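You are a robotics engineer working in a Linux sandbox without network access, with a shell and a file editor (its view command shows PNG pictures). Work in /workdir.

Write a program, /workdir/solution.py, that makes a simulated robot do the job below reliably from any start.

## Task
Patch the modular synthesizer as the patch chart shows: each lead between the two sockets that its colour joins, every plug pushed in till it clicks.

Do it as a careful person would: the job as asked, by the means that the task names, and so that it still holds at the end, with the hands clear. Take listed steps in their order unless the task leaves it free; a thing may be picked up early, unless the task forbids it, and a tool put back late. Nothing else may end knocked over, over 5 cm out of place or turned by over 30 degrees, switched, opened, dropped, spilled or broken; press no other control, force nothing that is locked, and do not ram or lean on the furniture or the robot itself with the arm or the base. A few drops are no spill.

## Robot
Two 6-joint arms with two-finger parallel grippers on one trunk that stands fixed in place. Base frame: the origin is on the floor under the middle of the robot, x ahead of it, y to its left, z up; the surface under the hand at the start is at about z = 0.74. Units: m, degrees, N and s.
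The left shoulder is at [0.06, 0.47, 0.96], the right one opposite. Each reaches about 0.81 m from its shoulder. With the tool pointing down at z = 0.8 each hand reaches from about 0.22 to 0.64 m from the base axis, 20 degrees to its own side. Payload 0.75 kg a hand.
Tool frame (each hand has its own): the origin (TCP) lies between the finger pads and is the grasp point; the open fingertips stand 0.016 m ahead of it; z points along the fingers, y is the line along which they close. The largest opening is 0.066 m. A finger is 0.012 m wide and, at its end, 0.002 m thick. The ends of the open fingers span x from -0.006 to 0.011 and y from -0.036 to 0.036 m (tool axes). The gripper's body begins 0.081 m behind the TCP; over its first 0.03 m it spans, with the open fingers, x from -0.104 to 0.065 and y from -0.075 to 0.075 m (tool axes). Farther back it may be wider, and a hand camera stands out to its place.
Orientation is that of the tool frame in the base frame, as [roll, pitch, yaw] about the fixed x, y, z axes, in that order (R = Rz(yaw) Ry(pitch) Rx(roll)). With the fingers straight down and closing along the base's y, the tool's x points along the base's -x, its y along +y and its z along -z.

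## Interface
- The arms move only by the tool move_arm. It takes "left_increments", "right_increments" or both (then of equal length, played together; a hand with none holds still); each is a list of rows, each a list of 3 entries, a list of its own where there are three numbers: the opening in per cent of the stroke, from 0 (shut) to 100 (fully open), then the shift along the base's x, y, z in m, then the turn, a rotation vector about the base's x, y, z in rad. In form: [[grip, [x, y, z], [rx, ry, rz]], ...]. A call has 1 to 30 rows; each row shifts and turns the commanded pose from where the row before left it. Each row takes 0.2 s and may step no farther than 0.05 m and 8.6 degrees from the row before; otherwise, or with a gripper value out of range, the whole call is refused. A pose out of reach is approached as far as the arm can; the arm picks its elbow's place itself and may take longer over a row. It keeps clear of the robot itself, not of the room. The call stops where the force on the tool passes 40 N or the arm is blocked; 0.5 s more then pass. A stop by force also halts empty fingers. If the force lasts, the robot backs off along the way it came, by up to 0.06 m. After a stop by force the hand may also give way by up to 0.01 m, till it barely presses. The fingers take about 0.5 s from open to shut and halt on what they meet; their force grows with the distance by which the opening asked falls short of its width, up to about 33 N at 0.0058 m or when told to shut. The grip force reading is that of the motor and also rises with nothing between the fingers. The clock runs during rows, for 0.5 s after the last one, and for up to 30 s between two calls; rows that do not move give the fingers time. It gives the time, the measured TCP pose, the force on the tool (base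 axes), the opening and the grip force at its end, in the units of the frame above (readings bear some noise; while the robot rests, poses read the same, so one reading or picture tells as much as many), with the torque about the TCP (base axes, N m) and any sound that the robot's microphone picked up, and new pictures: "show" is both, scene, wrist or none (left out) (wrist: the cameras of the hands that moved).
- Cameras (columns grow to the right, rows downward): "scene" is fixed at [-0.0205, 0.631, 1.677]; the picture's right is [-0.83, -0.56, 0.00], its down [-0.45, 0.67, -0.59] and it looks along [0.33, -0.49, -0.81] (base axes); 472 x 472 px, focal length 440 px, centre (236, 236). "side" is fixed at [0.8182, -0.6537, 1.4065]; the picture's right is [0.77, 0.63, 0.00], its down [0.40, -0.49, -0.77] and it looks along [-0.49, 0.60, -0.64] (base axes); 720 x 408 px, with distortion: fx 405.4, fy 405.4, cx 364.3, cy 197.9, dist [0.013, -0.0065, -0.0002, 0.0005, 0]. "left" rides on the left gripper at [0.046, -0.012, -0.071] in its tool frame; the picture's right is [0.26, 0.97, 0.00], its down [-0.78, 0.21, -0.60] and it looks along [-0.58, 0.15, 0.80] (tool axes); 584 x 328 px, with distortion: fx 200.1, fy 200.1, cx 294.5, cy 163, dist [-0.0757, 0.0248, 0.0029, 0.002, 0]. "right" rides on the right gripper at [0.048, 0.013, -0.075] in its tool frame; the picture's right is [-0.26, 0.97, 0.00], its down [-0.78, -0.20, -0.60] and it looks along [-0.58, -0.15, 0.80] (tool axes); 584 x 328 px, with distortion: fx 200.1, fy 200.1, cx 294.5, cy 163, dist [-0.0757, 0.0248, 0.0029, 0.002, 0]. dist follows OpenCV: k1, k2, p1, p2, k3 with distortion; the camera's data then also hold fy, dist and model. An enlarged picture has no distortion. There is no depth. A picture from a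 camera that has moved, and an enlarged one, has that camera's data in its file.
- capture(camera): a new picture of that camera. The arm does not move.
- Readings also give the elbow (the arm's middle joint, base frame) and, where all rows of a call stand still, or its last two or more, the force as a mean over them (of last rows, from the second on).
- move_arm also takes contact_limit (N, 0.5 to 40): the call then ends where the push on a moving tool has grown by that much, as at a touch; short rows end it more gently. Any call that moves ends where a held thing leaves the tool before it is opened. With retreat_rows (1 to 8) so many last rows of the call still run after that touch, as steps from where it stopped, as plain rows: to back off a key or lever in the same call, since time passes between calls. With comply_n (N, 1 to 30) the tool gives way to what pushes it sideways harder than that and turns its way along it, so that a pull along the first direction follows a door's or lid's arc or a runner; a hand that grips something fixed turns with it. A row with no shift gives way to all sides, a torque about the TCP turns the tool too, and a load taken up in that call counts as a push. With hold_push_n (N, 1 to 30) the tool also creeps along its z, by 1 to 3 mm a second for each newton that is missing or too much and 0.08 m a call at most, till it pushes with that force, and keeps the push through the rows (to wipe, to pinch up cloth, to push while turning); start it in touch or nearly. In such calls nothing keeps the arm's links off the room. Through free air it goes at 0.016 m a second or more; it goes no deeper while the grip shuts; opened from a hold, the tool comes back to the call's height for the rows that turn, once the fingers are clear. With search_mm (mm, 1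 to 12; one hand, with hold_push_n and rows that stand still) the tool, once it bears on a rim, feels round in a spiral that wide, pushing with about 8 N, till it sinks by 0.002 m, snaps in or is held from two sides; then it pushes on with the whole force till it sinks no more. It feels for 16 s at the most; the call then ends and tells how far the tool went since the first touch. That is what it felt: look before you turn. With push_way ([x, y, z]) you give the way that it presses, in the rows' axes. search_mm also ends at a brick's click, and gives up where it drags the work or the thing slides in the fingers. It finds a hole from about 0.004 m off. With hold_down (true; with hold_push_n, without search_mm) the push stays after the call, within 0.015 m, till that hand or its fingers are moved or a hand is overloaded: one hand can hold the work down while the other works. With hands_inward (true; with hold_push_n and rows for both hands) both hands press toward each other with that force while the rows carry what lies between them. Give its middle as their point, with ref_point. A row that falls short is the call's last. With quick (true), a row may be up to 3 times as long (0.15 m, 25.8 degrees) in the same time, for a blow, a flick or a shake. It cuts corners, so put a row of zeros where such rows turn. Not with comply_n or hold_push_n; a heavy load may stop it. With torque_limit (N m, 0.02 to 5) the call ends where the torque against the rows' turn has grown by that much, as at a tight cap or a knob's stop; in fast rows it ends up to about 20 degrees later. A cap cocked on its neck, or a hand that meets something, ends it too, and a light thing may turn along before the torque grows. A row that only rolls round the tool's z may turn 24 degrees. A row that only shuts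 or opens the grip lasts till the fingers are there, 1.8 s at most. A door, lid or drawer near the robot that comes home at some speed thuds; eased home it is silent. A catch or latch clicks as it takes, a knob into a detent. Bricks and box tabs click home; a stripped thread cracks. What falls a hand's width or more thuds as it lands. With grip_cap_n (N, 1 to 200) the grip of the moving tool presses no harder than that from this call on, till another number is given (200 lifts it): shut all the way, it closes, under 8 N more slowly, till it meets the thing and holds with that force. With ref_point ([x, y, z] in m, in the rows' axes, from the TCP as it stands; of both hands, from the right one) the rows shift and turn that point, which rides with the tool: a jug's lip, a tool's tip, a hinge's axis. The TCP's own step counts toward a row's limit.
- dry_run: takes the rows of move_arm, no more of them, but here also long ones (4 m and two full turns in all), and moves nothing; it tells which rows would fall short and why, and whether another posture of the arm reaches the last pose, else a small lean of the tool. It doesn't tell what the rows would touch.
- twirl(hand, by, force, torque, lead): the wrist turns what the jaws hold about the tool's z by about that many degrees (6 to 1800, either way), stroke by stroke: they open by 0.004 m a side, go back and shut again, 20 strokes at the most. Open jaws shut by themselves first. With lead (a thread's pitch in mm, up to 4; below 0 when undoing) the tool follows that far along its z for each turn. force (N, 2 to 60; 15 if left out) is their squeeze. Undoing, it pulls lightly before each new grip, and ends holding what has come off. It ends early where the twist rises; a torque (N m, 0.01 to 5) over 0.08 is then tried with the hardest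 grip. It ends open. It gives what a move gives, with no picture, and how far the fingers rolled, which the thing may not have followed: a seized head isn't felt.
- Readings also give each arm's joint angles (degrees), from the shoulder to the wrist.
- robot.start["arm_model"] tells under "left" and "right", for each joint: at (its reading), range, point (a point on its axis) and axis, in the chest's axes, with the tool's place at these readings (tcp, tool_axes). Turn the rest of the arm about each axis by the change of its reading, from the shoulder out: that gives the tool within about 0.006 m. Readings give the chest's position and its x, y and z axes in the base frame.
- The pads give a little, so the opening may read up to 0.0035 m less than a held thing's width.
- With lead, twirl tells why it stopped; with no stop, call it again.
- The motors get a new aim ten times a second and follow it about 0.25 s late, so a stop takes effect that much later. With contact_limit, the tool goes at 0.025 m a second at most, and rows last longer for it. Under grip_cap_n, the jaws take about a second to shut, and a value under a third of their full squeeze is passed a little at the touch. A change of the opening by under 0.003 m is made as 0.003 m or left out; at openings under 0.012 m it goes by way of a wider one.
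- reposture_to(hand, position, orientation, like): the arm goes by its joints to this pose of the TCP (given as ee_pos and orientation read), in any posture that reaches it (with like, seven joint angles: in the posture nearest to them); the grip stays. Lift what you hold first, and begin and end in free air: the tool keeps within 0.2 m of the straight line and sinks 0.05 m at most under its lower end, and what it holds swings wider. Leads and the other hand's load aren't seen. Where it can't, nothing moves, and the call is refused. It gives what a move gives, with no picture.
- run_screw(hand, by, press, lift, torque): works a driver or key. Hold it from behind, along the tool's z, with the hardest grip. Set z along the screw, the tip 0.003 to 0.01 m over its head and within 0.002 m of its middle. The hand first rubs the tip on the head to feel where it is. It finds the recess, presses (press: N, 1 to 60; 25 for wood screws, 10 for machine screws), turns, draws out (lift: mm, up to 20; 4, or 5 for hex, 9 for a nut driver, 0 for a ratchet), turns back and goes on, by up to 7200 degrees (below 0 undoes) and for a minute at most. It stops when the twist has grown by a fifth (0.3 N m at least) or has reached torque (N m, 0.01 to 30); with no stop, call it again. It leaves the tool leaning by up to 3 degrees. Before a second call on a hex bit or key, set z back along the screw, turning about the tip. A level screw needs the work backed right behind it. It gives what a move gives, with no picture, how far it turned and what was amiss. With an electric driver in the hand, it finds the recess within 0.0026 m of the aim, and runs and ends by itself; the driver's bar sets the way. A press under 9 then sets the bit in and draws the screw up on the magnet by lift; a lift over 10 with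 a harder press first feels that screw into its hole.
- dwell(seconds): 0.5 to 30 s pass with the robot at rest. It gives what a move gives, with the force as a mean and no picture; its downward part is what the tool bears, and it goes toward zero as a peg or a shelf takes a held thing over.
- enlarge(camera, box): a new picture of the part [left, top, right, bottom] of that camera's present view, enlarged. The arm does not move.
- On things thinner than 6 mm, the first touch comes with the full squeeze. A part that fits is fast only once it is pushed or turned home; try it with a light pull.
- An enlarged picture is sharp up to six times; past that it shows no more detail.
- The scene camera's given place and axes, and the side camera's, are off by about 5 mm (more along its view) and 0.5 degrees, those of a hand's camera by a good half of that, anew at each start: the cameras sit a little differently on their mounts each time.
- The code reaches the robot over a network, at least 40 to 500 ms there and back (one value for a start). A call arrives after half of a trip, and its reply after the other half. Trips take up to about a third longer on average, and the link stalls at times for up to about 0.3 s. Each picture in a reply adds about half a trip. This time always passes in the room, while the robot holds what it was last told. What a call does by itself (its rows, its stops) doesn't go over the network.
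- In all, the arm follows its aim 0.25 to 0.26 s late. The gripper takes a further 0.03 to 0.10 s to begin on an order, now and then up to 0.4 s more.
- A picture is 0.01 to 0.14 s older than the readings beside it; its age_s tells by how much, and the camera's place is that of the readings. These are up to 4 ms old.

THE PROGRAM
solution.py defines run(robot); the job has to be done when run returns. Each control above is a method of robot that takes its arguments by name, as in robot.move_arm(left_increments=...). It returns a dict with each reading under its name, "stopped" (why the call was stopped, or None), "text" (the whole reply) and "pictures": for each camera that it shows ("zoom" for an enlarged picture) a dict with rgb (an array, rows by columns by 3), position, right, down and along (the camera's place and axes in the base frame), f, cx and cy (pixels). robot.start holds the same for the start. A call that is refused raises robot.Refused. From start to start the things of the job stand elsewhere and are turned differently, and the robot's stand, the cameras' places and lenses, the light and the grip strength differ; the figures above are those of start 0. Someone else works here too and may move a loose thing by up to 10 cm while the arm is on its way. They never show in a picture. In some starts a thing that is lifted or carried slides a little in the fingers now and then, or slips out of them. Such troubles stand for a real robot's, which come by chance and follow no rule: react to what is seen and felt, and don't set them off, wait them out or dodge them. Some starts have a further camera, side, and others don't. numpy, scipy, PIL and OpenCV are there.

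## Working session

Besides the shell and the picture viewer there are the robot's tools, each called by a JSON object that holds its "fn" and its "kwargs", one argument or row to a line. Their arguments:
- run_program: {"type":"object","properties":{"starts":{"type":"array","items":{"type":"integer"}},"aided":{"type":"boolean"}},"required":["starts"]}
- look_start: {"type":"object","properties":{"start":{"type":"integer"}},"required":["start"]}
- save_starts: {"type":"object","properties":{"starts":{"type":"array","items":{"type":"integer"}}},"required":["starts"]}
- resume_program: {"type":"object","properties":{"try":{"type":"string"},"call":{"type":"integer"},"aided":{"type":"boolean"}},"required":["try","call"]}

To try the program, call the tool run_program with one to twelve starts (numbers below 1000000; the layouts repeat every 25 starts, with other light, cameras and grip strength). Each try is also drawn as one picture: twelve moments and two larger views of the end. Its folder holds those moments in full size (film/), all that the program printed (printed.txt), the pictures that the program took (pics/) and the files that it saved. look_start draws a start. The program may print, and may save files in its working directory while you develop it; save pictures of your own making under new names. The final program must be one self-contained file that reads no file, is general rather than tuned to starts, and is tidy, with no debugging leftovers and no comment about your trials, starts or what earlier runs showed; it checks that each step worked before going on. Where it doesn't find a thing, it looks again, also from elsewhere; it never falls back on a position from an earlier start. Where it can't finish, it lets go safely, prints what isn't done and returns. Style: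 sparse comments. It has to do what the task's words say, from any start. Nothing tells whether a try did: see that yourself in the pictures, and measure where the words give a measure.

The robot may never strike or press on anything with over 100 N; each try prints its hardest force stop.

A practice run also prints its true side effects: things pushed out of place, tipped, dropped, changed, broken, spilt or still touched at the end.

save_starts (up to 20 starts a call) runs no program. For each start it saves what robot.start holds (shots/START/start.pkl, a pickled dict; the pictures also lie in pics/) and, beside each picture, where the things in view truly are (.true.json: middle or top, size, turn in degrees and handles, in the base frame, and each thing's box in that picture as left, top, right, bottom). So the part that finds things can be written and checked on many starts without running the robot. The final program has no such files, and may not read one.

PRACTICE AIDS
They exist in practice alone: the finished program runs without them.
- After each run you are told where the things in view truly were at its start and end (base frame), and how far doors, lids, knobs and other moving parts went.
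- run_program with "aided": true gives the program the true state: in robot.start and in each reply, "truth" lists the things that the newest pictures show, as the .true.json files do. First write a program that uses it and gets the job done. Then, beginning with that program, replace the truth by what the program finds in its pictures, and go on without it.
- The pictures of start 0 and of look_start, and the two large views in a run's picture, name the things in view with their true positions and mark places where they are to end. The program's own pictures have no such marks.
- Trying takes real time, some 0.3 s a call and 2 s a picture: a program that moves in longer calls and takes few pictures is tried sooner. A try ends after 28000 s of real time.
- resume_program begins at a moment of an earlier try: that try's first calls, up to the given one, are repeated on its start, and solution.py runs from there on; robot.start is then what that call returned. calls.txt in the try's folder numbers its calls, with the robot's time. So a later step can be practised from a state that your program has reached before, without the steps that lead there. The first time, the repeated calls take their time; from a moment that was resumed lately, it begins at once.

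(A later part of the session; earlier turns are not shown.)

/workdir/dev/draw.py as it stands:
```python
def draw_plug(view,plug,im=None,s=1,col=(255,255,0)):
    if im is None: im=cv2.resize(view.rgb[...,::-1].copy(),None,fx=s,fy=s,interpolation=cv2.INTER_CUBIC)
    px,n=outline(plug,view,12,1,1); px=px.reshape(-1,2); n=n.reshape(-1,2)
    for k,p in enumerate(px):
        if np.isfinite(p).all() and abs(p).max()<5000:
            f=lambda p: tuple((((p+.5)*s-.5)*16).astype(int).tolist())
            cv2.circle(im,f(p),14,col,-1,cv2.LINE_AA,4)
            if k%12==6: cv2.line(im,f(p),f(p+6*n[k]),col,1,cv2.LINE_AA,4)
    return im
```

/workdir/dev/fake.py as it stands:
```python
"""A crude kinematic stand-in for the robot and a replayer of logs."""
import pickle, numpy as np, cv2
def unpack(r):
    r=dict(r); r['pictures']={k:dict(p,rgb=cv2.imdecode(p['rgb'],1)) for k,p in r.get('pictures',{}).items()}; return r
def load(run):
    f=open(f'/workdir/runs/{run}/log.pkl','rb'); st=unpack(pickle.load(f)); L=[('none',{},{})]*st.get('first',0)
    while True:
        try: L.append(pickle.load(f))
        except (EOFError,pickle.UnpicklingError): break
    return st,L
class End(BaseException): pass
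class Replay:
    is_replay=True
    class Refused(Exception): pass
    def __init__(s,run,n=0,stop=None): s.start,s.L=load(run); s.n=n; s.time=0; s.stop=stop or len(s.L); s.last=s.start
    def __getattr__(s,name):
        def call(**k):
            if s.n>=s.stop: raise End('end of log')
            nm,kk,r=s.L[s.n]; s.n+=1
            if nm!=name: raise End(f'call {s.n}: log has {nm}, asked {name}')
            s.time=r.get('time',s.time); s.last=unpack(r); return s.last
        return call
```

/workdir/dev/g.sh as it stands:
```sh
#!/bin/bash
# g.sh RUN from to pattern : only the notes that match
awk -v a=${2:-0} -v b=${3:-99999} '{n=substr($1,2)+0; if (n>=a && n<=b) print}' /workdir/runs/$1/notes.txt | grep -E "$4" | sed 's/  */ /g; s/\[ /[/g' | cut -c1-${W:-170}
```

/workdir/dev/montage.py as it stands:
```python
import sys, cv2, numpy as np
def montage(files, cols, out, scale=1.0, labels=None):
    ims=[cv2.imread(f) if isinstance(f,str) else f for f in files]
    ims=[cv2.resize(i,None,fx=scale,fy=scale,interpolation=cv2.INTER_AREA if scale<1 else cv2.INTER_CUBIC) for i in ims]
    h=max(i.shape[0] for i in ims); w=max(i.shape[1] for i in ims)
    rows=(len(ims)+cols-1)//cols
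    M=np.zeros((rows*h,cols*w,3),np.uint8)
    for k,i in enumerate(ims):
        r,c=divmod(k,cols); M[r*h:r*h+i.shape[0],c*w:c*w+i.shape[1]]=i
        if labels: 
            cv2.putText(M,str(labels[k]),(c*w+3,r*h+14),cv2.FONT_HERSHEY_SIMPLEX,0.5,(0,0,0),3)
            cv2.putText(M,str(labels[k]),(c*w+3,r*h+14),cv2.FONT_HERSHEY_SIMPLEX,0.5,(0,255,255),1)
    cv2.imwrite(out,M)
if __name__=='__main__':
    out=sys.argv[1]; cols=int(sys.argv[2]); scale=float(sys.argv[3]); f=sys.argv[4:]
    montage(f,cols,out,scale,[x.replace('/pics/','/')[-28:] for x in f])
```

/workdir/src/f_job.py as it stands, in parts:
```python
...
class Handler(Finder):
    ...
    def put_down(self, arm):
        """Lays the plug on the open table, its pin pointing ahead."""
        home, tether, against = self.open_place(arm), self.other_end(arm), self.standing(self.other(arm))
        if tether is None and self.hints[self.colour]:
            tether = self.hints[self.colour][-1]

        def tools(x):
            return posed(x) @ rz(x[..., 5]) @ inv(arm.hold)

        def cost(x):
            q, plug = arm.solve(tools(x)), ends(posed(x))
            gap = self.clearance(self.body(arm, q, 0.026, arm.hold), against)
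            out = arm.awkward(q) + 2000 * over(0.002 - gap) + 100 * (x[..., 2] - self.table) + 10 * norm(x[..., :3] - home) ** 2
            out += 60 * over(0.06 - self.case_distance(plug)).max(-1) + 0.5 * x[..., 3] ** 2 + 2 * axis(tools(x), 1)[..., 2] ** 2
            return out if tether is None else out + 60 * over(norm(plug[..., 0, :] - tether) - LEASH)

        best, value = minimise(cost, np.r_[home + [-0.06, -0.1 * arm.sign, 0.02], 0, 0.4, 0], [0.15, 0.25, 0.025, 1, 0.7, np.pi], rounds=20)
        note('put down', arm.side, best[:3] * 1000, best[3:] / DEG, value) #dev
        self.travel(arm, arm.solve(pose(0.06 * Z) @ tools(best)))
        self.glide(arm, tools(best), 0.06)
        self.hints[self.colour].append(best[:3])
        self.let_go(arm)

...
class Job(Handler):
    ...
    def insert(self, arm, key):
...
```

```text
truly, at the start (base frame, m): red synthesizer lead middle [0.337, -0.286, 0.743]; red synthesizer plug middle [0.485, -0.305, 0.747], turned 74.0 degrees; red synthesizer plug middle [0.472, -0.347, 0.747], turned 74.0 degrees; yellow synthesizer lead middle [0.313, 0.333, 0.744]; yellow synthesizer plug middle [0.461, 0.35, 0.747], turned 88.0 degrees; yellow synthesizer plug middle [0.459, 0.306, 0.747], turned 88.0 degrees; blue synthesizer lead middle [0.303, -0.461, 0.743]; blue synthesizer plug middle [0.448, -0.429, 0.747], turned 94.0 degrees; blue synthesizer plug middle [0.451, -0.472, 0.747], turned 94.0 degrees; green synthesizer lead middle [0.407, 0.313, 0.743]; green synthesizer plug middle [0.552, 0.344, 0.747], turned 94.0 degrees; green synthesizer plug middle [0.555, 0.3, 0.747], turned 94.0 degrees; orange synthesizer lead middle [0.34, 0.23, 0.743]; orange synthesizer plug middle [0.485, 0.199, 0.747], turned 69.0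 degrees; orange synthesizer plug middle [0.47, 0.158, 0.747], turned 69.0 degrees; modular keys knob middle [0.469, 0.064, 0.807], turned to -0.0 degrees (shut -135.0, open 135.0)
truly, at the end (base frame, m): red synthesizer lead middle [0.341, -0.283, 0.743]; red synthesizer plug middle [0.49, -0.306, 0.747], turned 74.0 degrees; red synthesizer plug middle [0.472, -0.347, 0.748], turned 69.0 degrees; yellow synthesizer lead middle [0.391, -0.023, 0.844]; yellow synthesizer plug middle [0.383, 0.053, 0.808], turned -150.0 degrees; yellow synthesizer plug middle [0.453, -0.137, 0.811], turned -180.0 degrees; blue synthesizer lead middle [0.351, -0.103, 0.84]; blue synthesizer plug middle [0.346, -0.018, 0.812], turned -84.0 degrees; blue synthesizer plug middle [0.445, -0.072, 0.809], turned -173.0 degrees; green synthesizer lead middle [0.434, -0.069, 0.834]; green synthesizer plug middle [0.461, -0.203, 0.808], turned -3.0 degrees; green synthesizer plug middle [0.354, -0.083, 0.808], turned -15.0 degrees; orange synthesizer lead middle [0.46, -0.119, 0.818]; orange synthesizer plug middle [0.416, -0.208, 0.808], turned 21.0 degrees; orange synthesizer plug middle [0.407, -0.143, 0.808], turned -33.0 degrees; modular amplifier knob middle [0.502, -0.198, 0.807], turned to 0.0 degrees (shut -135.0, open 135.0)
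truly, parts that move: modular keys knob turns from -135 (shut) to 135 (open) degrees: -0 at the start, -0 to -0 on the way, 0 at the end; modular amplifier knob turns from -135 (shut) to 135 (open) degrees: -0 at the start, -0 to -0 on the way, 0 at the end; modular oscillator knob turns from -135 (shut) to 135 (open) degrees: -0 at the start, -0 to -0 on the way, -0 at the end; modular envelope knob turns from -135 (shut) to 135 (open) degrees: -0 at the start, -0 to -0 on the way, 0 at the end; modular filter knob turns from -135 (shut) to 135 (open) degrees: -0 at the start, -0 to -0 on the way, 0 at the end
blue lead: the blue plug is not where it was
yellow lead: no loose yellow plug was found
yellow lead: the plug was not seen in the left hand
yellow lead: a straight move is out of reach
yellow lead: the right arm was stopped: stopped in row 6 (right hand): the force on the tool passed its limit at 40 N (the readings are from after the stop); the commanded pose is now the measured one
yellow lead: the plug did not click
yellow lead: the plug did not click
red lead: the right hand missed the plug
red lead: the right hand missed the plug
red lead: the right hand missed the plug
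red lead: the right hand missed the plug
red lead: the right hand missed the plug
red lead: the right hand missed the plug
DONE 8 {(3, 0)} 1147.4

start 54: the program ran to its end; ended at 986 s after 543 calls; force stops 3, the hardest at 40 N; side effects: none; picture: runs/018_start54/film.png
truly, at the start (base frame, m): red synthesizer lead middle [0.423, -0.407, 0.743]; red synthesizer plug middle [0.563, -0.357, 0.747], turned 101.0 degrees; red synthesizer plug middle [0.571, -0.401, 0.747], turned 101.0 degrees; yellow synthesizer lead middle [0.438, 0.31, 0.743]; yellow synthesizer plug middle [0.584, 0.279, 0.747], turned 68.0 degrees; yellow synthesizer plug middle [0.567, 0.239, 0.747], turned 71.0 degrees; blue synthesizer lead middle [0.457, -0.542, 0.743]; blue synthesizer plug middle [0.591, -0.478, 0.747], turned 107.0 degrees; blue synthesizer plug middle [0.604, -0.52, 0.747], turned 107.0 degrees; green synthesizer lead middle [0.374, 0.301, 0.744]; green synthesizer plug middle [0.502, 0.373, 0.748], turned 106.0 degrees; green synthesizer plug middle [0.52, 0.334, 0.747], turned 108.0 degrees; orange synthesizer lead middle [0.494, 0.094, 0.743]; orange synthesizer plug middle [0.639, 0.079, 0.747], turned 82.0 degrees; orange synthesizer plug middle [0.633, 0.035, 0.747], turned 82.0 degrees; modular amplifier knob middle [0.495, -0.227, 0.807], turned to -0.0 degrees (shut -135.0, open 135.0)
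truly, at the end (base frame, m): red synthesizer lead middle [0.421, -0.404, 0.743]; red synthesizer plug middle [0.563, -0.357, 0.747], turned 101.0 degrees; red synthesizer plug middle [0.566, -0.392, 0.747], turned 97.0 degrees; yellow synthesizer lead middle [0.327, -0.027, 0.796]; yellow synthesizer plug middle [0.413, 0.039, 0.808], turned -115.0 degrees; yellow synthesizer plug middle [0.296, -0.167, 0.748], turned 55.0 degrees; blue synthesizer lead middle [0.373, -0.119, 0.835]; blue synthesizer plug middle [0.365, -0.026, 0.808], turned -175.0 degrees; blue synthesizer plug middle [0.456, -0.094, 0.808], turned 129.0 degrees; green synthesizer lead middle [0.395, -0.091, 0.838]; green synthesizer plug middle [0.454, -0.226, 0.808], turned 63.0 degrees; green synthesizer plug middle [0.364, -0.092, 0.808], turned -1.0 degrees; orange synthesizer lead middle [0.435, -0.069, 0.816]; orange synthesizer plug middle [0.62, 0.002, 0.759], turned 90.0 degrees; orange synthesizer plug middle [0.409, -0.159, 0.808], turned -178.0 degrees; modular amplifier knob middle [0.495, -0.227, 0.807], turned to 0.0 degrees (shut -135.0, open 135.0)
truly, parts that move: modular amplifier knob turns from -135 (shut) to 135 (open) degrees: -0 at the start, -0 to -0 on the way, 0 at the end; modular keys knob turns from -135 (shut) to 135 (open) degrees: -0 at the start, -0 to -0 on the way, 0 at the end; modular oscillator knob turns from -135 (shut) to 135 (open) degrees: -0 at the start, -0 to -0 on the way, 0 at the end; modular envelope knob turns from -135 (shut) to 135 (open) degrees: -0 at the start, -0 to -0 on the way, -0 at the end; modular filter knob turns from -135 (shut) to 135 (open) degrees: 0 at the start, 0 to 0 on the way, 0 at the end
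orange lead: the right hand missed the plug
orange lead: the orange plug is not where it was
orange lead: the orange plug is not where it was
orange lead: the orange plug is not where it was
orange lead: the orange plug is not where it was
orange lead: the orange plug is not where it was
yellow lead: the left hand has lost its grip on the plug
yellow lead: the left arm was stopped: stopped in row 11 (left hand): the held thing left the tool; the commanded pose is now the measured one
yellow lead: the left arm was stopped: stopped in row 7 (left hand): the held thing left the tool; the commanded pose is now the measured one
yellow lead: the right arm was stopped: stopped in row 7 (right hand): the force on the tool passed its limit at 40 N (the readings are from after the stop); the commanded pose is now the measured one
yellow lead: the right arm was stopped: stopped in row 5 (right hand): the force on the tool passed its limit at 40 N (the readings are from after the stop); the commanded pose is now the measured one
yellow lead: the right arm was stopped: stopped in row 5 (right hand): the force on the tool passed its limit at 40 N (the readings are from after the stop); the commanded pose is now the measured one
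red lead: the right hand missed the plug
red lead: the right hand missed the plug
red lead: the right hand missed the plug
red lead: the right hand missed the plug
red lead: the right hand missed the plug
red lead: the right hand missed the plug
DONE 6 set() 958.8

start 55: the program ran to its end; ended at 1229 s after 605 calls; force stops 0; side effects: none; picture: runs/018_start55/film.png
truly, at the start (base frame, m): red synthesizer lead middle [0.441, -0.269, 0.743]; red synthesizer plug middle [0.589, -0.255, 0.747], turned 87.0 degrees; red synthesizer plug middle [0.586, -0.3, 0.747], turned 87.0 degrees; yellow synthesizer lead middle [0.534, 0.315, 0.743]; yellow synthesizer plug middle [0.666, 0.337, 0.747], turned 112.0 degrees; yellow synthesizer plug middle [0.682, 0.296, 0.747], turned 112.0 degrees; blue synthesizer lead middle [0.511, -0.397, 0.743]; blue synthesizer plug middle [0.657, -0.367, 0.747], turned 93.0 degrees; blue synthesizer plug middle [0.659, -0.411, 0.747], turned 93.0 degrees; green synthesizer lead middle [0.398, 0.481, 0.743]; green synthesizer plug middle [0.543, 0.515, 0.747], turned 95.0 degrees; green synthesizer plug middle [0.546, 0.471, 0.747], turned 95.0 degrees; orange synthesizer lead middle [0.442, 0.187, 0.743]; orange synthesizer plug middle [0.551, 0.288, 0.747], turned 124.0 degrees; orange synthesizer plug middle [0.576, 0.252, 0.747], turned 124.0 degrees; modular keys knob middle [0.536, 0.13, 0.807], turned to -0.0 degrees (shut -135.0, open 135.0)
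truly, at the end (base frame, m): red synthesizer lead middle [0.43, 0.054, 0.889]; red synthesizer plug middle [0.51, 0.057, 0.808], turned -158.0 degrees; red synthesizer plug middle [0.495, 0.121, 0.808], turned 116.0 degrees; yellow synthesizer lead middle [0.539, 0.015, 0.842]; yellow synthesizer plug middle [0.451, 0.111, 0.808], turned 47.0 degrees; yellow synthesizer plug middle [0.54, -0.072, 0.808], turned -129.0 degrees; blue synthesizer lead middle [0.439, -0.056, 0.844]; blue synthesizer plug middle [0.525, -0.008, 0.808], turned 139.0 degrees; blue synthesizer plug middle [0.421, 0.036, 0.808], turned 114.0 degrees; green synthesizer lead middle [0.307, 0.002, 0.733]; green synthesizer plug middle [0.435, -0.028, 0.808], turned 62.0 degrees; green synthesizer plug middle [0.258, 0.007, 0.501], turned -40.0 degrees; orange synthesizer lead middle [0.557, -0.046, 0.831]; orange synthesizer plug middle [0.51, -0.146, 0.808], turned -2.0 degrees; orange synthesizer plug middle [0.495, -0.082, 0.808], turned -70.0 degrees; modular keys knob middle [0.535, 0.13, 0.807], turned to 0.0 degrees (shut -135.0, open 135.0)
truly, parts that move: modular keys knob turns from -135 (shut) to 135 (open) degrees: -0 at the start, -0 to -0 on the way, 0 at the end; modular oscillator knob turns from -135 (shut) to 135 (open) degrees: -0 at the start, -0 to -0 on the way, -0 at the end; modular envelope knob turns from -135 (shut) to 135 (open) degrees: -0 at the start, -0 to -0 on the way, 0 at the end; modular amplifier knob turns from -135 (shut) to 135 (open) degrees: -0 at the start, -0 to -0 on the way, 0 at the end; modular filter knob turns from -135 (shut) to 135 (open) degrees: -0 at the start, -0 to -0 on the way, -0 at the end
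green lead: the right arm was stopped: out of reach
green lead: the right arm was stopped: out of reach
green lead: the green plug is not where it was
green lead: no loose green plug was found
green lead: no loose green plug was found
green lead: no loose green plug was found
yellow lead: the plug cannot be passed on as the left hand holds it
DONE 9 set() 1203.6

start 58: the program ran to its end; ended at 671 s after 284 calls; force stops 16, the hardest at 54 N; side effects: ms case was pushed out of place; picture: runs/018_start58/film.png
truly, at the start (base frame, m): red synthesizer lead middle [0.428, -0.375, 0.744]; red synthesizer plug middle [0.573, -0.343, 0.747], turned 95.0 degrees; red synthesizer plug middle [0.574, -0.388, 0.747], turned 92.0 degrees; yellow synthesizer lead middle [0.37, 0.276, 0.743]; yellow synthesizer plug middle [0.518, 0.281, 0.747], turned 84.0 degrees; yellow synthesizer plug middle [0.514, 0.237, 0.747], turned 84.0 degrees; blue synthesizer lead middle [0.351, -0.412, 0.743]; blue synthesizer plug middle [0.494, -0.438, 0.748], turned 71.0 degrees; blue synthesizer plug middle [0.486, -0.479, 0.747], turned 72.0 degrees; green synthesizer lead middle [0.292, 0.409, 0.743]; green synthesizer plug middle [0.44, 0.416, 0.747], turned 85.0 degrees; green synthesizer plug middle [0.436, 0.373, 0.747], turned 85.0 degrees; orange synthesizer lead middle [0.354, 0.132, 0.743]; orange synthesizer plug middle [0.498, 0.166, 0.747], turned 95.0 degrees; orange synthesizer plug middle [0.502, 0.122, 0.747], turned 95.0 degrees; modular keys knob middle [0.554, 0.039, 0.807], turned to -0.0 degrees (shut -135.0, open 135.0)
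truly, at the end (base frame, m): red synthesizer lead middle [0.371, -0.457, 0.743]; red synthesizer plug middle [0.511, -0.504, 0.747], turned 55.0 degrees; red synthesizer plug middle [0.501, -0.517, 0.747], turned 70.0 degrees; yellow synthesizer lead middle [0.368, 0.266, 0.743]; yellow synthesizer plug middle [0.516, 0.281, 0.748], turned 94.0 degrees; yellow synthesizer plug middle [0.514, 0.238, 0.748], turned 84.0 degrees; blue synthesizer lead middle [0.331, -0.454, 0.747]; blue synthesizer plug middle [0.27, -0.31, 0.748], turned 59.0 degrees; blue synthesizer plug middle [0.488, -0.53, 0.747], turned -116.0 degrees; green synthesizer lead middle [0.467, -0.446, 0.851]; green synthesizer plug middle [0.424, -0.373, 0.809], turned 18.0 degrees; green synthesizer plug middle [0.584, -0.388, 0.81], turned 162.0 degrees; orange synthesizer lead middle [0.501, -0.324, 0.845]; orange synthesizer plug middle [0.554, -0.423, 0.808], turned 89.0 degrees; orange synthesizer plug middle [0.504, -0.38, 0.808], turned 10.0 degrees; modular synthesizer middle [0.469, -0.319, 0.771], turned -40.0 degrees
truly, parts that move: modular keys knob turns from -135 (shut) to 135 (open) degrees: -0 at the start, -0 to -0 on the way, 0 at the end; modular amplifier knob turns from -135 (shut) to 135 (open) degrees: -0 at the start, -0 to -0 on the way, 0 at the end; modular oscillator knob turns from -135 (shut) to 135 (open) degrees: -0 at the start, -0 to -0 on the way, 0 at the end; modular envelope knob turns from -135 (shut) to 135 (open) degrees: -0 at the start, -0 to -0 on the way, 0 at the end
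ne
blue lead: the right arm was stopped: stopped in row 5 (right hand): the force on the tool passed its limit at 40 N (the readings are from after the stop); the commanded pose is now the measured one
blue lead: the right arm was stopped: stopped in row 4 (right hand): the force on the tool passed its limit at 40 N (the readings are from after the stop); the commanded pose is now the measured one
yellow lead: the right arm was stopped: stopped in row 3 (right hand): the force on the tool passed its limit at 40 N (the readings are from after the stop); the commanded pose is now the measured one
yellow lead: the right arm was stopped: stopped in row 4 (right hand): the force on the tool passed its limit at 40 N (the readings are from after the stop); the commanded pose is now the measured one
yellow lead: the right arm was stopped: stopped in row 3 (right hand): the force on the tool passed its limit at 40 N (the readings are from after the stop); the commanded pose is now the measured one
yellow lead: the right arm was stopped: stopped in row 3 (right hand): the force on the tool passed its limit at 40 N (the readings are from after the stop); the commanded pose is now the measured one
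yellow lead: the right arm was stopped: stopped in row 3 (right hand): the force on the tool passed its limit at 40 N (the readings are from after the stop); the commanded pose is now the measured one
yellow lead: the right arm was stopped: stopped in row 3 (right hand): the force on the tool passed its limit at 40 N (the readings are from after the stop); the commanded pose is now the measured one
red lead: the right arm was stopped: stopped in row 3 (right hand): the force on the tool passed its limit at 40 N (the readings are from after the stop); the commanded pose is now the measured one
red lead: the right arm was stopped: stopped in row 5 (right hand): the force on the tool passed its limit at 40 N (the readings are from after the stop); the commanded pose is now the measured one
red lead: the right hand missed the plug
red lead: the right arm was stopped: stopped in row 5 (right hand): the force on the tool passed its limit at 44 N (the readings are from after the stop); the commanded pose is now the measured one
red lead: the right arm was stopped: stopped in row 5 (right hand): the force on the tool passed its limit at 54 N (the readings are from after the stop); the commanded pose is now the measured one
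red lead: the right hand missed the plug
DONE 4 set() 640.4

start 59: the program ran to its end; ended at 1335 s after 707 calls; force stops 4, the hardest at 40 N; side effects: ms yellow lead is still touched; picture: runs/018_start59/film.png
truly, at the start (base frame, m): red synthesizer lead middle [0.387, -0.366, 0.743]; red synthesizer plug middle [0.529, -0.325, 0.747], turned 97.0 degrees; red synthesizer plug middle [0.535, -0.369, 0.747], turned 97.0 degrees; yellow synthesizer lead middle [0.301, 0.335, 0.743]; yellow synthesizer plug middle [0.438, 0.277, 0.747], turned 58.0 degrees; yellow synthesizer plug middle [0.413, 0.238, 0.748], turned 60.0 degrees; blue synthesizer lead middle [0.423, -0.529, 0.743]; blue synthesizer plug middle [0.557, -0.466, 0.747], turned 107.0 degrees; blue synthesizer plug middle [0.57, -0.508, 0.747], turned 107.0 degrees; green synthesizer lead middle [0.341, 0.469, 0.743]; green synthesizer plug middle [0.479, 0.416, 0.747], turned 61.0 degrees; green synthesizer plug middle [0.458, 0.378, 0.747], turned 61.0 degrees; orange synthesizer lead middle [0.415, 0.242, 0.743]; orange synthesizer plug middle [0.56, 0.216, 0.747], turned 71.0 degrees; orange synthesizer plug middle [0.548, 0.173, 0.747], turned 71.0 degrees; modular keys knob middle [0.573, 0.03, 0.807], turned to -0.0 degrees (shut -135.0, open 135.0)
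truly, at the end (base frame, m): red synthesizer lead middle [0.471, -0.16, 0.84]; red synthesizer plug middle [0.525, -0.37, 0.763], turned -166.0 degrees; red synthesizer plug middle [0.477, 0.01, 0.808], turned 131.0 degrees; yellow synthesizer lead middle [0.389, 0.022, 0.933]; yellow synthesizer plug middle [0.364, 0.077, 0.87], turned 66.0 degrees; yellow synthesizer plug middle [0.476, -0.122, 0.808], turned -175.0 degrees; blue synthesizer lead middle [0.303, -0.007, 0.787]; blue synthesizer plug middle [0.321, -0.164, 0.747], turned -23.0 degrees; blue synthesizer plug middle [0.385, 0.01, 0.808], turned -176.0 degrees; green synthesizer lead middle [0.457, -0.202, 0.794]; green synthesizer plug middle [0.341, -0.111, 0.764], turned -147.0 degrees; green synthesizer plug middle [0.52, -0.386, 0.747], turned -49.0 degrees; orange synthesizer lead middle [0.38, -0.11, 0.836]; orange synthesizer plug middle [0.431, -0.122, 0.808], turned -30.0 degrees; orange synthesizer plug middle [0.431, -0.188, 0.808], turned -86.0 degrees; modular keys knob middle [0.518, 0.076, 0.807], turned to 0.0 degrees (shut -135.0, open 135.0)
truly, parts that move: modular keys knob turns from -135 (shut) to 135 (open) degrees: -0 at the start, -0 to -0 on the way, 0 at the end; modular amplifier knob turns from -135 (shut) to 135 (open) degrees: -0 at the start, -0 to -0 on the way, 0 at the end; modular oscillator knob turns from -135 (shut) to 135 (open) degrees: -0 at the start, -0 to -0 on the way, 0 at the end; modular envelope knob turns from -135 (shut) to 135 (open) degrees: -0 at the start, -0 to -0 on the way, 0 at the end; modular filter knob turns from -135 (shut) to 135 (open) degrees: -0 at the start, -0 to -0 on the way, 0 at the end
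green lead: the plug was not seen in the right hand
green lead: the plug was not seen in the right hand
green lead: the plug has slipped in the fingers
green lead: the green plug is not where it was
green lead: the green plug is not where it was
green lead: the green plug is not where it was
blue lead: the plug has slipped in the fingers
blue lead: the plug was not seen in the right hand
blue lead: the plug was not seen in the right hand
blue lead: the plug was not seen in the right hand
blue lead: the plug was not seen in the right hand
blue lead: the plug was not seen in the right hand
yellow lead: the plug was not seen in the right hand
yellow lead: no loose yellow plug was found
red lead: the right hand missed the plug
red lead: the plug cannot be passed on as the right hand holds it
red lead: the right hand missed the plug
red lead: the left arm was stopped: stopped in row 8 (left hand): the force on the tool passed its limit at 40 N (the readings are from after the stop); the commanded pose is now the measured one
red lead: the left arm was stopped: stopped in row 11 (left hand): the force on the tool passed its limit at 40 N (the readings are from after the stop); the commanded pose is now the measured one
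red lead: the left arm was stopped: stopped in row 5 (left hand): the force on the tool passed its limit at 40 N (the readings are from after the stop); the commanded pose is now the measured one
<run_path>.Failed: the left arm was stopped: stopped in row 5 (left hand): the force on the tool passed its limit at 40 N (the readings are from after the stop); the commanded pose is now the measured one

start 63: the program ran to its end; ended at 878 s after 471 calls; force stops 0; side effects: none; picture: runs/018_start63/film.png
truly, at the start (base frame, m): red synthesizer lead middle [0.407, -0.204, 0.743]; red synthesizer plug middle [0.547, -0.154, 0.747], turned 101.0 degrees; red synthesizer plug middle [0.555, -0.198, 0.747], turned 101.0 degrees; yellow synthesizer lead middle [0.488, 0.452, 0.743]; yellow synthesizer plug middle [0.635, 0.425, 0.747], turned 70.0 degrees; yellow synthesizer plug middle [0.619, 0.383, 0.747], turned 72.0 degrees; blue synthesizer lead middle [0.3, -0.335, 0.743]; blue synthesizer plug middle [0.429, -0.262, 0.747], turned 111.0 degrees; blue synthesizer plug middle [0.445, -0.303, 0.747], turned 111.0 degrees; green synthesizer lead middle [0.396, 0.494, 0.744]; green synthesizer plug middle [0.513, 0.582, 0.747], turned 120.0 degrees; green synthesizer plug middle [0.541, 0.537, 0.747], turned 107.0 degrees; orange synthesizer lead middle [0.28, 0.294, 0.743]; orange synthesizer plug middle [0.391, 0.393, 0.747], turned 123.0 degrees; orange synthesizer plug middle [0.415, 0.356, 0.747], turned 123.0 degrees; modular amplifier knob middle [0.532, -0.03, 0.807], turned to -0.0 degrees (shut -135.0, open 135.0)
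truly, at the end (base frame, m): red synthesizer lead middle [0.559, 0.138, 0.842]; red synthesizer plug middle [0.508, 0.17, 0.811], turned -151.0 degrees; red synthesizer plug middle [0.513, 0.236, 0.808], turned 180.0 degrees; yellow synthesizer lead middle [0.415, 0.138, 0.841]; yellow synthesizer plug middle [0.468, 0.24, 0.808], turned 74.0 degrees; yellow synthesizer plug middle [0.496, 0.039, 0.809], turned 88.0 degrees; blue synthesizer lead middle [0.413, 0.078, 0.846]; blue synthesizer plug middle [0.502, 0.105, 0.808], turned -159.0 degrees; blue synthesizer plug middle [0.416, 0.178, 0.809], turned 116.0 degrees; green synthesizer lead middle [0.484, 0.105, 0.83]; green synthesizer plug middle [0.491, -0.027, 0.809], turned 101.0 degrees; green synthesizer plug middle [0.411, 0.113, 0.808], turned 7.0 degrees; orange synthesizer lead middle [0.38, 0.038, 0.821]; orange synthesizer plug middle [0.445, -0.023, 0.808], turned 53.0 degrees; orange synthesizer plug middle [0.451, 0.043, 0.808], turned -9.0 degrees; modular keys knob middle [0.554, 0.233, 0.807], turned to 0.0 degrees (shut -135.0, open 135.0)
truly, parts that move: modular amplifier knob turns from -135 (shut) to 135 (open) degrees: -0 at the start, -0 to -0 on the way, 0 at the end; modular keys knob turns from -135 (shut) to 135 (open) degrees: -0 at the start, -0 to -0 on the way, 0 at the end; modular oscillator knob turns from -135 (shut) to 135 (open) degrees: -0 at the start, -0 to -0 on the way, 0 at the end; modular envelope knob turns from -135 (shut) to 135 (open) degrees: -0 at the start, -0 to -0 on the way, 0 at the end; modular filter knob turns from -135 (shut) to 135 (open) degrees: -0 at the start, -0 to -0 on the way, -0 at the end
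yellow lead: no loose yellow plug was found
red lead: no loose red plug was found
DONE 10 set() 854.0

start 64: the program ran to its end; ended at 911 s after 451 calls; force stops 0; side effects: none; picture: runs/018_start64/film.png
truly, at the start (base frame, m): red synthesizer lead middle [0.311, -0.316, 0.743]; red synthesizer plug middle [0.455, -0.353, 0.747], turned 67.0 degrees; red synthesizer plug middle [0.438, -0.394, 0.747], turned 67.0 degrees; yellow synthesizer lead middle [0.415, 0.251, 0.743]; yellow synthesizer plug middle [0.557, 0.289, 0.747], turned 100.0 degrees; yellow synthesizer plug middle [0.564, 0.246, 0.747], turned 97.0 degrees; blue synthesizer lead middle [0.412, -0.479, 0.743]; blue synthesizer plug middle [0.561, -0.468, 0.747], turned 86.0 degrees; blue synthesizer plug middle [0.557, -0.512, 0.747], turned 86.0 degrees; green synthesizer lead middle [0.3, 0.334, 0.743]; green synthesizer plug middle [0.439, 0.386, 0.747], turned 102.0 degrees; green synthesizer plug middle [0.448, 0.343, 0.747], turned 102.0 degrees; orange synthesizer lead middle [0.331, 0.179, 0.743]; orange synthesizer plug middle [0.478, 0.207, 0.747], turned 94.0 degrees; orange synthesizer plug middle [0.478, 0.162, 0.747], turned 90.0 degrees; modular keys knob middle [0.483, 0.048, 0.807], turned to -0.0 degrees (shut -135.0, open 135.0)
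truly, at the end (base frame, m): red synthesizer lead middle [0.379, -0.032, 0.884]; red synthesizer plug middle [0.462, -0.027, 0.808], turned -169.0 degrees; red synthesizer plug middle [0.444, 0.037, 0.808], turned 107.0 degrees; yellow synthesizer lead middle [0.507, -0.019, 0.831]; yellow synthesizer plug middle [0.499, -0.154, 0.808], turned -4.0 degrees; yellow synthesizer plug middle [0.4, 0.024, 0.808], turned -9.0 degrees; blue synthesizer lead middle [0.39, -0.135, 0.84]; blue synthesizer plug middle [0.374, -0.052, 0.808], turned -114.0 degrees; blue synthesizer plug middle [0.48, -0.09, 0.81], turned 117.0 degrees; green synthesizer lead middle [0.471, -0.089, 0.849]; green synthesizer plug middle [0.517, -0.217, 0.808], turned 33.0 degrees; green synthesizer plug middle [0.392, -0.116, 0.808], turned -17.0 degrees; orange synthesizer lead middle [0.467, -0.116, 0.834]; orange synthesizer plug middle [0.473, -0.23, 0.808], turned 51.0 degrees; orange synthesizer plug middle [0.454, -0.167, 0.808], turned -24.0 degrees; modular amplifier knob middle [0.556, -0.206, 0.807], turned to -0.0 degrees (shut -135.0, open 135.0)
truly, parts that move: modular keys knob turns from -135 (shut) to 135 (open) degrees: -0 at the start, -0 to -0 on the way, 0 at the end; modular amplifier knob turns from -135 (shut) to 135 (open) degrees: -0 at the start, -0 to -0 on the way, -0 at the end; modular oscillator knob turns from -135 (shut) to 135 (open) degrees: -0 at the start, -0 to -0 on the way, -0 at the end; modular envelope knob turns from -135 (shut) to 135 (open) degrees: -0 at the start, -0 to -0 on the way, -0 at the end; modular filter knob turns from -135 (shut) to 135 (open) degrees: 0 at the start, 0 to 0 on the way, 0 at the end
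yellow lead: no loose yellow plug was found
DONE 10 set() 880.0

start 67: the program ran to its end; ended at 521 s after 273 calls; force stops 13, the hardest at 40 N; side effects: ms blue lead is still touched; picture: runs/018_start67/film.png
truly, at the start (base frame, m): red synthesizer lead middle [0.367, -0.388, 0.743]; red synthesizer plug middle [0.51, -0.346, 0.747], turned 98.0 degrees; red synthesizer plug middle [0.516, -0.39, 0.747], turned 98.0 degrees; yellow synthesizer lead middle [0.435, 0.24, 0.743]; yellow synthesizer plug middle [0.58, 0.272, 0.747], turned 94.0 degrees; yellow synthesizer plug middle [0.583, 0.228, 0.747], turned 94.0 degrees; blue synthesizer lead middle [0.491, -0.464, 0.743]; blue synthesizer plug middle [0.634, -0.426, 0.747], turned 97.0 degrees; blue synthesizer plug middle [0.64, -0.47, 0.747], turned 97.0 degrees; green synthesizer lead middle [0.29, 0.354, 0.743]; green synthesizer plug middle [0.428, 0.409, 0.747], turned 103.0 degrees; green synthesizer plug middle [0.438, 0.367, 0.747], turned 103.0 degrees; orange synthesizer lead middle [0.401, 0.131, 0.743]; orange synthesizer plug middle [0.539, 0.187, 0.747], turned 103.0 degrees; orange synthesizer plug middle [0.549, 0.144, 0.747], turned 103.0 degrees; modular envelope knob middle [0.483, -0.185, 0.807], turned to -0.0 degrees (shut -135.0, open 135.0)
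truly, at the end (base frame, m): red synthesizer lead middle [0.369, -0.381, 0.743]; red synthesizer plug middle [0.51, -0.345, 0.747], turned 99.0 degrees; red synthesizer plug middle [0.515, -0.359, 0.747], turned 100.0 degrees; yellow synthesizer lead middle [0.435, 0.238, 0.743]; yellow synthesizer plug middle [0.58, 0.273, 0.747], turned 94.0 degrees; yellow synthesizer plug middle [0.583, 0.229, 0.747], turned 94.0 degrees; blue synthesizer lead middle [0.37, 0.108, 0.911]; blue synthesizer plug middle [0.428, -0.014, 0.808], turned 11.0 degrees; blue synthesizer plug middle [0.363, 0.079, 0.808], turned 173.0 degrees; green synthesizer lead middle [0.412, -0.008, 0.838]; green synthesizer plug middle [0.383, -0.139, 0.808], turned 72.0 degrees; green synthesizer plug middle [0.341, 0.016, 0.809], turned -18.0 degrees; orange synthesizer lead middle [0.293, -0.044, 0.833]; orange synthesizer plug middle [0.34, -0.124, 0.808], turned 64.0 degrees; orange synthesizer plug middle [0.362, -0.061, 0.808], turned -13.0 degrees; modular keys knob middle [0.511, 0.096, 0.807], turned to -0.0 degrees (shut -135.0, open 135.0)
truly, parts that move: modular envelope knob turns from -135 (shut) to 135 (open) degrees: -0 at the start, -0 to -0 on the way, -0 at the end; modular amplifier knob turns from -135 (shut) to 135 (open) degrees: -0 at the start, -0 to -0 on the way, -0 at the end; modular oscillator knob turns from -135 (shut) to 135 (open) degrees: -0 at the start, -0 to -0 on the way, -0 at the end; modular keys knob turns from -135 (shut) to 135 (open) degrees: -0 at the start, -0 to -0 on the way, -0 at the end; modular filter knob turns from -135 (shut) to 135 (open) degrees: -0 at the start, -0 to -0 on the way, -0 at the end
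rce on the tool passed its limit at 40 N (the readings are from after the stop); the commanded pose is now the measured one
yellow lead: the left arm was stopped: stopped in row 4 (left hand): the force on the tool passed its limit at 40 N (the readings are from after the stop); the commanded pose is now the measured one
yellow lead: the left arm was stopped: stopped in row 4 (left hand): the force on the tool passed its limit at 40 N (the readings are from after the stop); the commanded pose is now the measured one
yellow lead: the left arm was stopped: stopped in row 5 (left hand): the force on the tool passed its limit at 40 N (the readings are from after the stop); the commanded pose is now the measured one
yellow lead: the left arm was stopped: stopped in row 5 (left hand): the force on the tool passed its limit at 40 N (the readings are from after the stop); the commanded pose is now the measured one
yellow lead: the left arm was stopped: stopped in row 4 (left hand): the force on the tool passed its limit at 40 N (the readings are from after the stop); the commanded pose is now the measured one
red lead: the left arm was stopped: stopped in row 4 (left hand): the force on the tool passed its limit at 40 N (the readings are from after the stop); the commanded pose is now the measured one
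red lead: the left arm was stopped: stopped in row 4 (left hand): the force on the tool passed its limit at 40 N (the readings are from after the stop); the commanded pose is now the measured one
red lead: the left arm was stopped: stopped in row 4 (left hand): the force on the tool passed its limit at 40 N (the readings are from after the stop); the commanded pose is now the measured one
red lead: the left arm was stopped: stopped in row 3 (left hand): the force on the tool passed its limit at 40 N (the readings are from after the stop); the commanded pose is now the measured one
red lead: the left arm was stopped: stopped in row 4 (left hand): the force on the tool passed its limit at 40 N (the readings are from after the stop); the commanded pose is now the measured one
red lead: the left arm was stopped: stopped in row 4 (left hand): the force on the tool passed its limit at 40 N (the readings are from after the stop); the commanded pose is now the measured one
<run_path>.Failed: the left arm was stopped: stopped in row 3 (left hand): the force on the tool passed its limit at 40 N (the readings are from after the stop); the commanded pose is now the measured one

start 71: the program ran to its end; ended at 1472 s after 878 calls; force stops 0; side effects: ms blue lead b on the floor; picture: runs/018_start71/film.png
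truly, at the start (base frame, m): red synthesizer lead middle [0.415, -0.371, 0.743]; red synthesizer plug middle [0.561, -0.349, 0.747], turned 90.0 degrees; red synthesizer plug middle [0.562, -0.393, 0.747], turned 90.0 degrees; yellow synthesizer lead middle [0.365, 0.203, 0.743]; yellow synthesizer plug middle [0.498, 0.265, 0.747], turned 107.0 degrees; yellow synthesizer plug middle [0.512, 0.224, 0.747], turned 100.0 degrees; blue synthesizer lead middle [0.393, -0.438, 0.743]; blue synthesizer plug middle [0.541, -0.449, 0.747], turned 77.0 degrees; blue synthesizer plug middle [0.531, -0.492, 0.747], turned 77.0 degrees; green synthesizer lead middle [0.48, 0.387, 0.743]; green synthesizer plug middle [0.624, 0.35, 0.747], turned 67.0 degrees; green synthesizer plug middle [0.607, 0.309, 0.747], turned 67.0 degrees; orange synthesizer lead middle [0.385, 0.121, 0.746]; orange synthesizer plug middle [0.528, 0.157, 0.747], turned -77.0 degrees; orange synthesizer plug middle [0.528, 0.106, 0.747], turned -101.0 degrees; modular envelope knob middle [0.518, -0.135, 0.807], turned to -0.0 degrees (shut -135.0, open 135.0)
truly, at the end (base frame, m): red synthesizer lead middle [0.212, 0.209, 0.554]; red synthesizer plug middle [0.234, 0.263, 0.748], turned -35.0 degrees; red synthesizer plug middle [0.229, 0.223, 0.315], turned 134.0 degrees; yellow synthesizer lead middle [0.208, 0.183, 0.718]; yellow synthesizer plug middle [0.35, 0.132, 0.748], turned 69.0 degrees; yellow synthesizer plug middle [0.27, 0.095, 0.748], turned 100.0 degrees; blue synthesizer lead middle [0.309, -0.092, 0.029]; blue synthesizer plug middle [0.169, -0.072, 0.051], turned 120.0 degrees; blue synthesizer plug middle [0.355, 0.054, 0.008], turned 150.0 degrees; green synthesizer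 lead middle [0.48, 0.387, 0.743]; green synthesizer plug middle [0.624, 0.35, 0.747], turned 67.0 degrees; green synthesizer plug middle [0.607, 0.309, 0.747], turned 67.0 degrees; orange synthesizer lead middle [0.374, -0.031, 0.83]; orange synthesizer plug middle [0.437, -0.166, 0.808], turned 139.0 degrees; orange synthesizer plug middle [0.425, 0.154, 0.749], turned -34.0 degrees; modular amplifier knob middle [0.542, -0.197, 0.807], turned to -0.0 degrees (shut -135.0, open 135.0)
truly, parts that move: modular envelope knob turns from -135 (shut) to 135 (open) degrees: -0 at the start, -0 to -0 on the way, -0 at the end; modular amplifier knob turns from -135 (shut) to 135 (open) degrees: -0 at the start, -0 to -0 on the way, -0 at the end; modular keys knob turns from -135 (shut) to 135 (open) degrees: -0 at the start, -0 to -0 on the way, -0 at the end; modular oscillator knob turns from -135 (shut) to 135 (open) degrees: -0 at the start, -0 to -0 on the way, -0 at the end
orange lead: the left arm was stopped: stopped in row 7 (left hand): the held thing left the tool; the commanded pose is now the measured one
orange lead: the left hand missed the plug
orange lead: the left hand missed the plug
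orange lead: the left hand missed the plug
orange lead: the left hand missed the plug
orange lead: the left hand missed the plug
green lead: the left hand missed the plug
green lead: the left hand missed the plug
green lead: the left hand missed the plug
green lead: the left hand missed the plug
green lead: the left hand missed the plug
green lead: the left hand missed the plug
blue lead: the left hand missed the plug
blue lead: the left hand missed the plug
blue lead: the right arm was stopped: stopped in row 1 (left hand): the held thing left the tool; the commanded pose is now the measured one
blue lead: the right hand missed the plug
blue lead: the plug cannot be passed on as the right hand holds it
blue lead: the right hand missed the plug
yellow lead: no loose yellow plug was found
yellow lead: the pin did not find its socket
yellow lead: the pin did not find its socket
yellow lead: the left arm was stopped: stopped in row 4 (left hand): the held thing left the tool; the commanded pose is now the measured one
yellow lead: the left hand missed the plug
yellow lead: the left hand missed the plug
red lead: the left hand has lost its grip on the plug
DONE 1 set() 1437.5
```

```bash
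cd /workdir; cat > dev/ev.py <<'E'
"""ev.py RUN [from to]: the events of a try in few words"""
import sys,re
a,b=(int(sys.argv[2]),int(sys.argv[3])) if len(sys.argv)>3 else (0,99999)
out=[]; last=''
for l in open(f'/workdir/runs/{sys.argv[1]}/notes.txt'):
    m=re.match(r'\[(\d+) (\d+)s\] (.*)',l)
    if not m or not a<=int(m[1])<=b: continue
    n,t=m[1],re.sub(r'\s+',' ',m[3].strip()); w=t.split(' ')
    if w[0]=='find':
        if w[1]!=last: out.append('\n'+w[1].upper()); last=w[1]
        out.append(f'{n}:f{t.count("array")}')
    elif w[0]=='gripped': out.append(f'{n}:{w[1][0]}{float(w[2]):.1f}')
    elif t.startswith('put down'): out.append(f'{n}:DOWN')
    elif w[0]=='down': out.append(f'{n}:in')
    elif w[0]=='stalled': out.append(f'{n}:stall')
    elif w[0]=='on': out.append(f'{n}:boot')
    elif w[0]=='#' and 'heard' in t: out.append(f'{n}:'+re.search(r"heard: ([^']*)",t)[1].upper())
    elif w[0]=='TROUBLE': out.append(f'{n}:<'+re.sub(r'the |stopped in |was stopped: |\(.*?\)|;.*','',t[8:])[:42]+'>')
print(' '.join(out))
E
cat > dev/sn.py <<'E'
"""sn.py RUN from to [cols scale]: montage of the outside snaps"""
import sys,glob,cv2; sys.path.insert(0,'/workdir/dev'); from montage import montage
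fs=[f for f in sorted(glob.glob(f'/workdir/runs/{sys.argv[1]}/snap_*.jpg')) if int(sys.argv[2])<=int(f.split('snap_')[1][:3])<=int(sys.argv[3])]
montage([cv2.imread(f) for f in fs],int(sys.argv[4]) if len(sys.argv)>4 else 3,'/workdir/view/m2.png',float(sys.argv[5]) if len(sys.argv)>5 else 0.7,[f.split('snap_')[1][:3] for f in fs]); print(len(fs))
E
for s in 58 67; do python3 dev/ev.py 018_start$s 0 235; done
```

```text
ORANGE 28:f2 33:l4.8 43:r13.7 47:f1 52:l4.8 61:in 66:SNAP 78:r13.5 88:in 92:SNAP 
GREEN 98:f0 100:f0 102:f0 104:f0 106:f2 111:l4.8 122:r13.7 126:f1 132:l4.8 141:in 145:SNAP 158:r13.5 171:in 175:SNAP 
BLUE 180:f2 185:r4.8 197:l13.7 199:<right arm row 6 : force on tool passed its> 201:<right arm row 4 : force on tool passed its> 203:<right arm row 4 : force on tool passed its> 204:DOWN 210:<right arm row 4 : force on tool passed its> 212:<right arm row 5 : force on tool passed its> 214:<right arm row 4 : force on tool passed its> 216:<right arm row 3 : force on tool passed its> 218:<right arm row 4 : force on tool passed its> 220:<right arm row 3 : force on tool passed its> 222:<right arm row 3 : force on tool passed its> 224:<right arm row 3 : force on tool passed its> 226:<right arm row 3 : force on tool passed its> 
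RED 229:f0 230:f0 231:f0 232:<right arm row 3 : force on tool passed its> 234:<right arm row 5 : force on tool passed its>

ORANGE 26:f2 32:l4.8 43:r13.6 47:f0 48:f1 53:l4.9 63:in 67:SNAP 79:r13.4 89:in 94:SNAP 
GREEN 100:f2 105:l4.8 115:r13.6 119:f1 124:l4.8 134:in 139:SNAP 152:r13.6 163:in 167:SNAP 
BLUE 172:f2 177:r4.8 188:l13.6 192:f0 193:f1 198:r4.8 208:in 212:SNAP 226:l13.4
```

```bash
cd /workdir; dev/g.sh 018_start58 185 204 'handover|in hand|taker|grip|miss|#'; python3 dev/sn.py 018_start58 190 212 3 0.7; python3 dev/ev.py 018_start67 226 250;  dev/g.sh 018_start67 226 246 'in hand|ring|down|press|miss|plan'
```

```text
[185 482s] gripped right 4.80 [39.72 -3.32 7.53]
[186 484s] miss right [1.47 0.5 3.47] [-0.04 -0.35 -0.15 -0.23 0.27 0.05]
[187 484s] in hand right [40.96 -0.01 5.21] -85.73 along 37.37 score 0.92 4.80
[187 484s] handover plan [395.93 -153.05 918.13] [-29.09 14.05 23.36 177.85] 0.49 [30.43 28.52 87.58 25.31 50.49 49.33] [-70.2 65.21 32.93 42.24 47.47 117.75]
[188 489s] miss right [-7.79 -2.71 1. ] [0.72 -0.51 0.25 0.6 0.08 -0.34]
[189 489s] in hand right [40.83 -0.01 5.18] -85.87 along 37.24 score 0.93 4.80
[191 499s] miss left [0.97 0.43 -3.63] [0.12 0.72 -0.8 -0.11 0.29 0.33]
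[192 499s] taker sees [-0.84 0.58 -0.51] [0.15 0.59 0. ] 1.13
[193 502s] miss left [-2.16 0.63 -1.53] [0.18 0.5 -1.08 -0.37 0.43 1.01]
[194 504s] miss left [-1.63 0.69 -2.02] [0.18 0.67 -1.27 -0.33 0.46 0.91]
[195 505s] miss left [-1.54 0.72 -1.92] [0.17 0.62 -1.18 -0.3 0.43 0.87]
[196 505s] at grip [-1.54 0.72 -1.92] [-3.77 9.7 0.1 ]
[197 508s] gripped left 13.70 [6.97 -0.71 9.53]
[199 512s] # stopped in row 6 (right hand): the force on the tool passed its limit at 40 N (the readings are from after the stop); the commanded pose is now the measured 
[201 516s] # stopped in row 4 (right hand): the force on the tool passed its limit at 40 N (the readings are from after the stop); the commanded pose is now the measured 
[203 518s] # stopped in row 4 (right hand): the force on the tool passed its limit at 40 N (the readings are from after the stop); the commanded pose is now the measured 
5
226:l13.4 239:in 244:SNAP 249:<left arm row 10 : force on tool passed its>
[228 462s] miss right [-0.16 1.41 1.01] [-0.19 -0.54 0.72 0.05 -0.41 -0.04]
[229 462s] in hand left [7.71 -0. 7.5 ] 42.47 along -2.34 score 0.87 13.40
[229 462s] insert plan left (2, 0) [29.89 24.67] 0.05 [-58.43 70.25 36.56 18.85 33.17 -27.26]
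[229 462s] insert plan left (2, 0) [29.81 25.62] 0.05 [-58.45 70.26 36.53 18.95 33.21 -27.42]
[230 465s] miss right [-1.74 1.61 1.29] [-0.34 -0.54 0.32 0.13 0.07 -0.43]
[231 471s] miss left [-0.23 -0.63 -1.08] [0.09 0.34 -0.57 -0.27 0.38 0.17]
[231 471s] rings 0 0
[232 472s] miss left [2.67 -2.38 4.33] [0.31 -0.12 -0.72 -0.3 0.68 0.52]
[233 474s] miss left [-0.2 0.64 -2.28] [0.07 0.6 -0.84 -0.53 0.21 0.64]
[234 474s] in hand left [7.8 0.02 6.83] 39.94 along -1.74 score 0.89 13.30
[235 476s] miss left [1.87 -2.51 -0.46] [0.27 0.28 -0.69 -0.26 0.28 0.68]
[236 476s] in hand left [7.73 0.01 7.42] 41.82 along -2.25 score 0.90 13.30
[236 476s] ring [0.63 -0.1 0. ] 0.85 tip [-4.52 -0.78 12.78]
[237 478s] miss left [5.31 0.96 4.04] [0.08 -0.47 -0.13 -0.69 -0.12 0.67]
[238 479s] miss left [-0.59 0.38 -0.52] [0.08 0.17 -0.32 -0.79 0.27 0.74]
[239 481s] miss left [-3.26 -0.14 -3.14] [0.07 0.59 -0.56 -0.59 0.48 0.71]
[239 481s] down [0.15 -0.33 31.52] [-0.4 -1.8 1.5]
[240 484s] press 2.50 [-2.87 2.21 21.54] [-3.2 6.4 1.5] 5
[241 487s] press 7 [-2.24 2.47 13.48] [1.9 -2.5 5. ] 5
[242 490s] press 12 [-0.41 1.08 10.91] [-5.5 8.1 16. ] 5
[243 493s] press 17 [-0.89 2.1 3.02] [3.1 -4.4 15. ] 5
[244 496s] press 20 [-0.99 1.4 -0.38] [-4.5 9.9 23.4] 6
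```

View /workdir/view/m2.png

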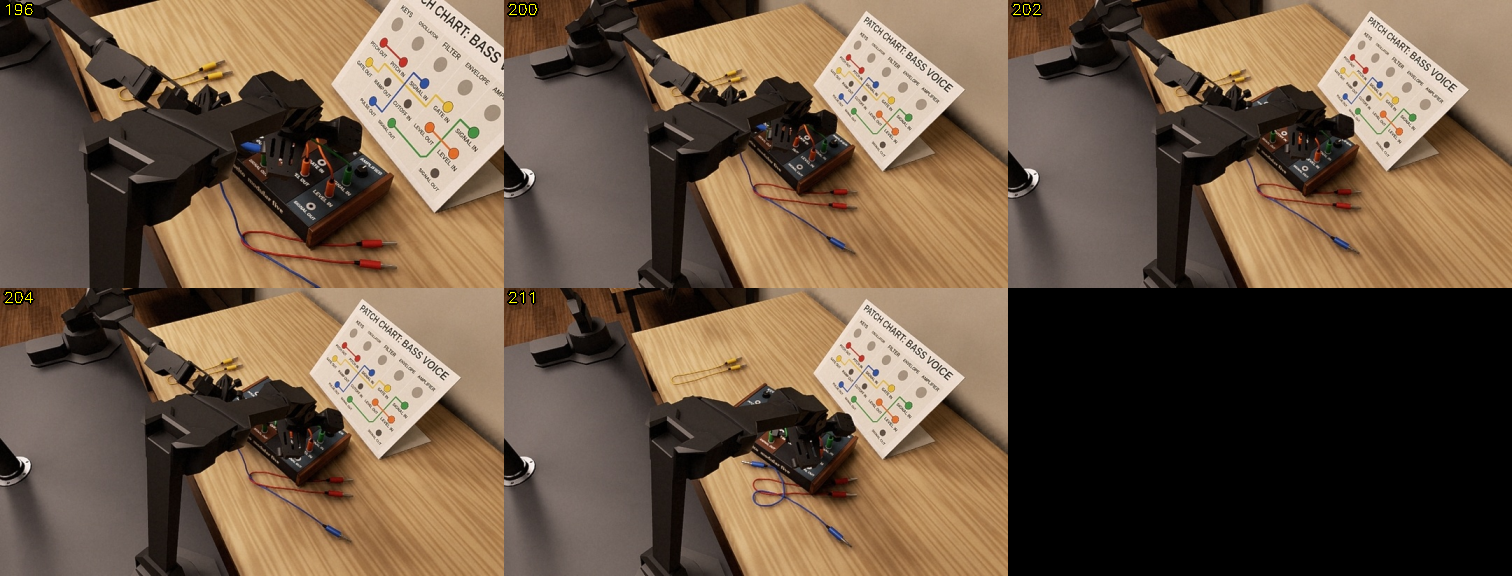

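```bash
cd /workdir; python3 - <<'E'
import sys; sys.path.insert(0,'dev')
from lib import *
ims=[];lab=[]
for s in (51,52,63,64):
    fs=sorted(glob.glob(f'runs/018_start{s}/snap_*.jpg')); ims.append(cv2.imread(fs[-1])); lab.append(str(s))
    st,L=load(f'018_start{s}')
    tops={}
    for i,(n,k,r) in enumerate(L[-45:]):
        for t in r.get('truth',[]) or []:
            if t['name'].endswith('lead'): tops[t['name'].split()[0]]=t['top_z']
    print(s,tops)
montage(ims,2,'view/m1.png',1.0,lab)
E
```

```text
51 {'red': 0.878, 'yellow': 0.87, 'blue': 0.873, 'green': 0.882, 'orange': 0.867}
52 {'red': 0.894, 'yellow': 0.887, 'blue': 0.891, 'green': 0.901, 'orange': 0.872}
63 {'red': 0.875, 'yellow': 0.872, 'blue': 0.874, 'green': 0.867, 'orange': 0.868}
64 {'red': 0.898, 'yellow': 0.871, 'blue': 0.879, 'green': 0.879, 'orange': 0.867}
```

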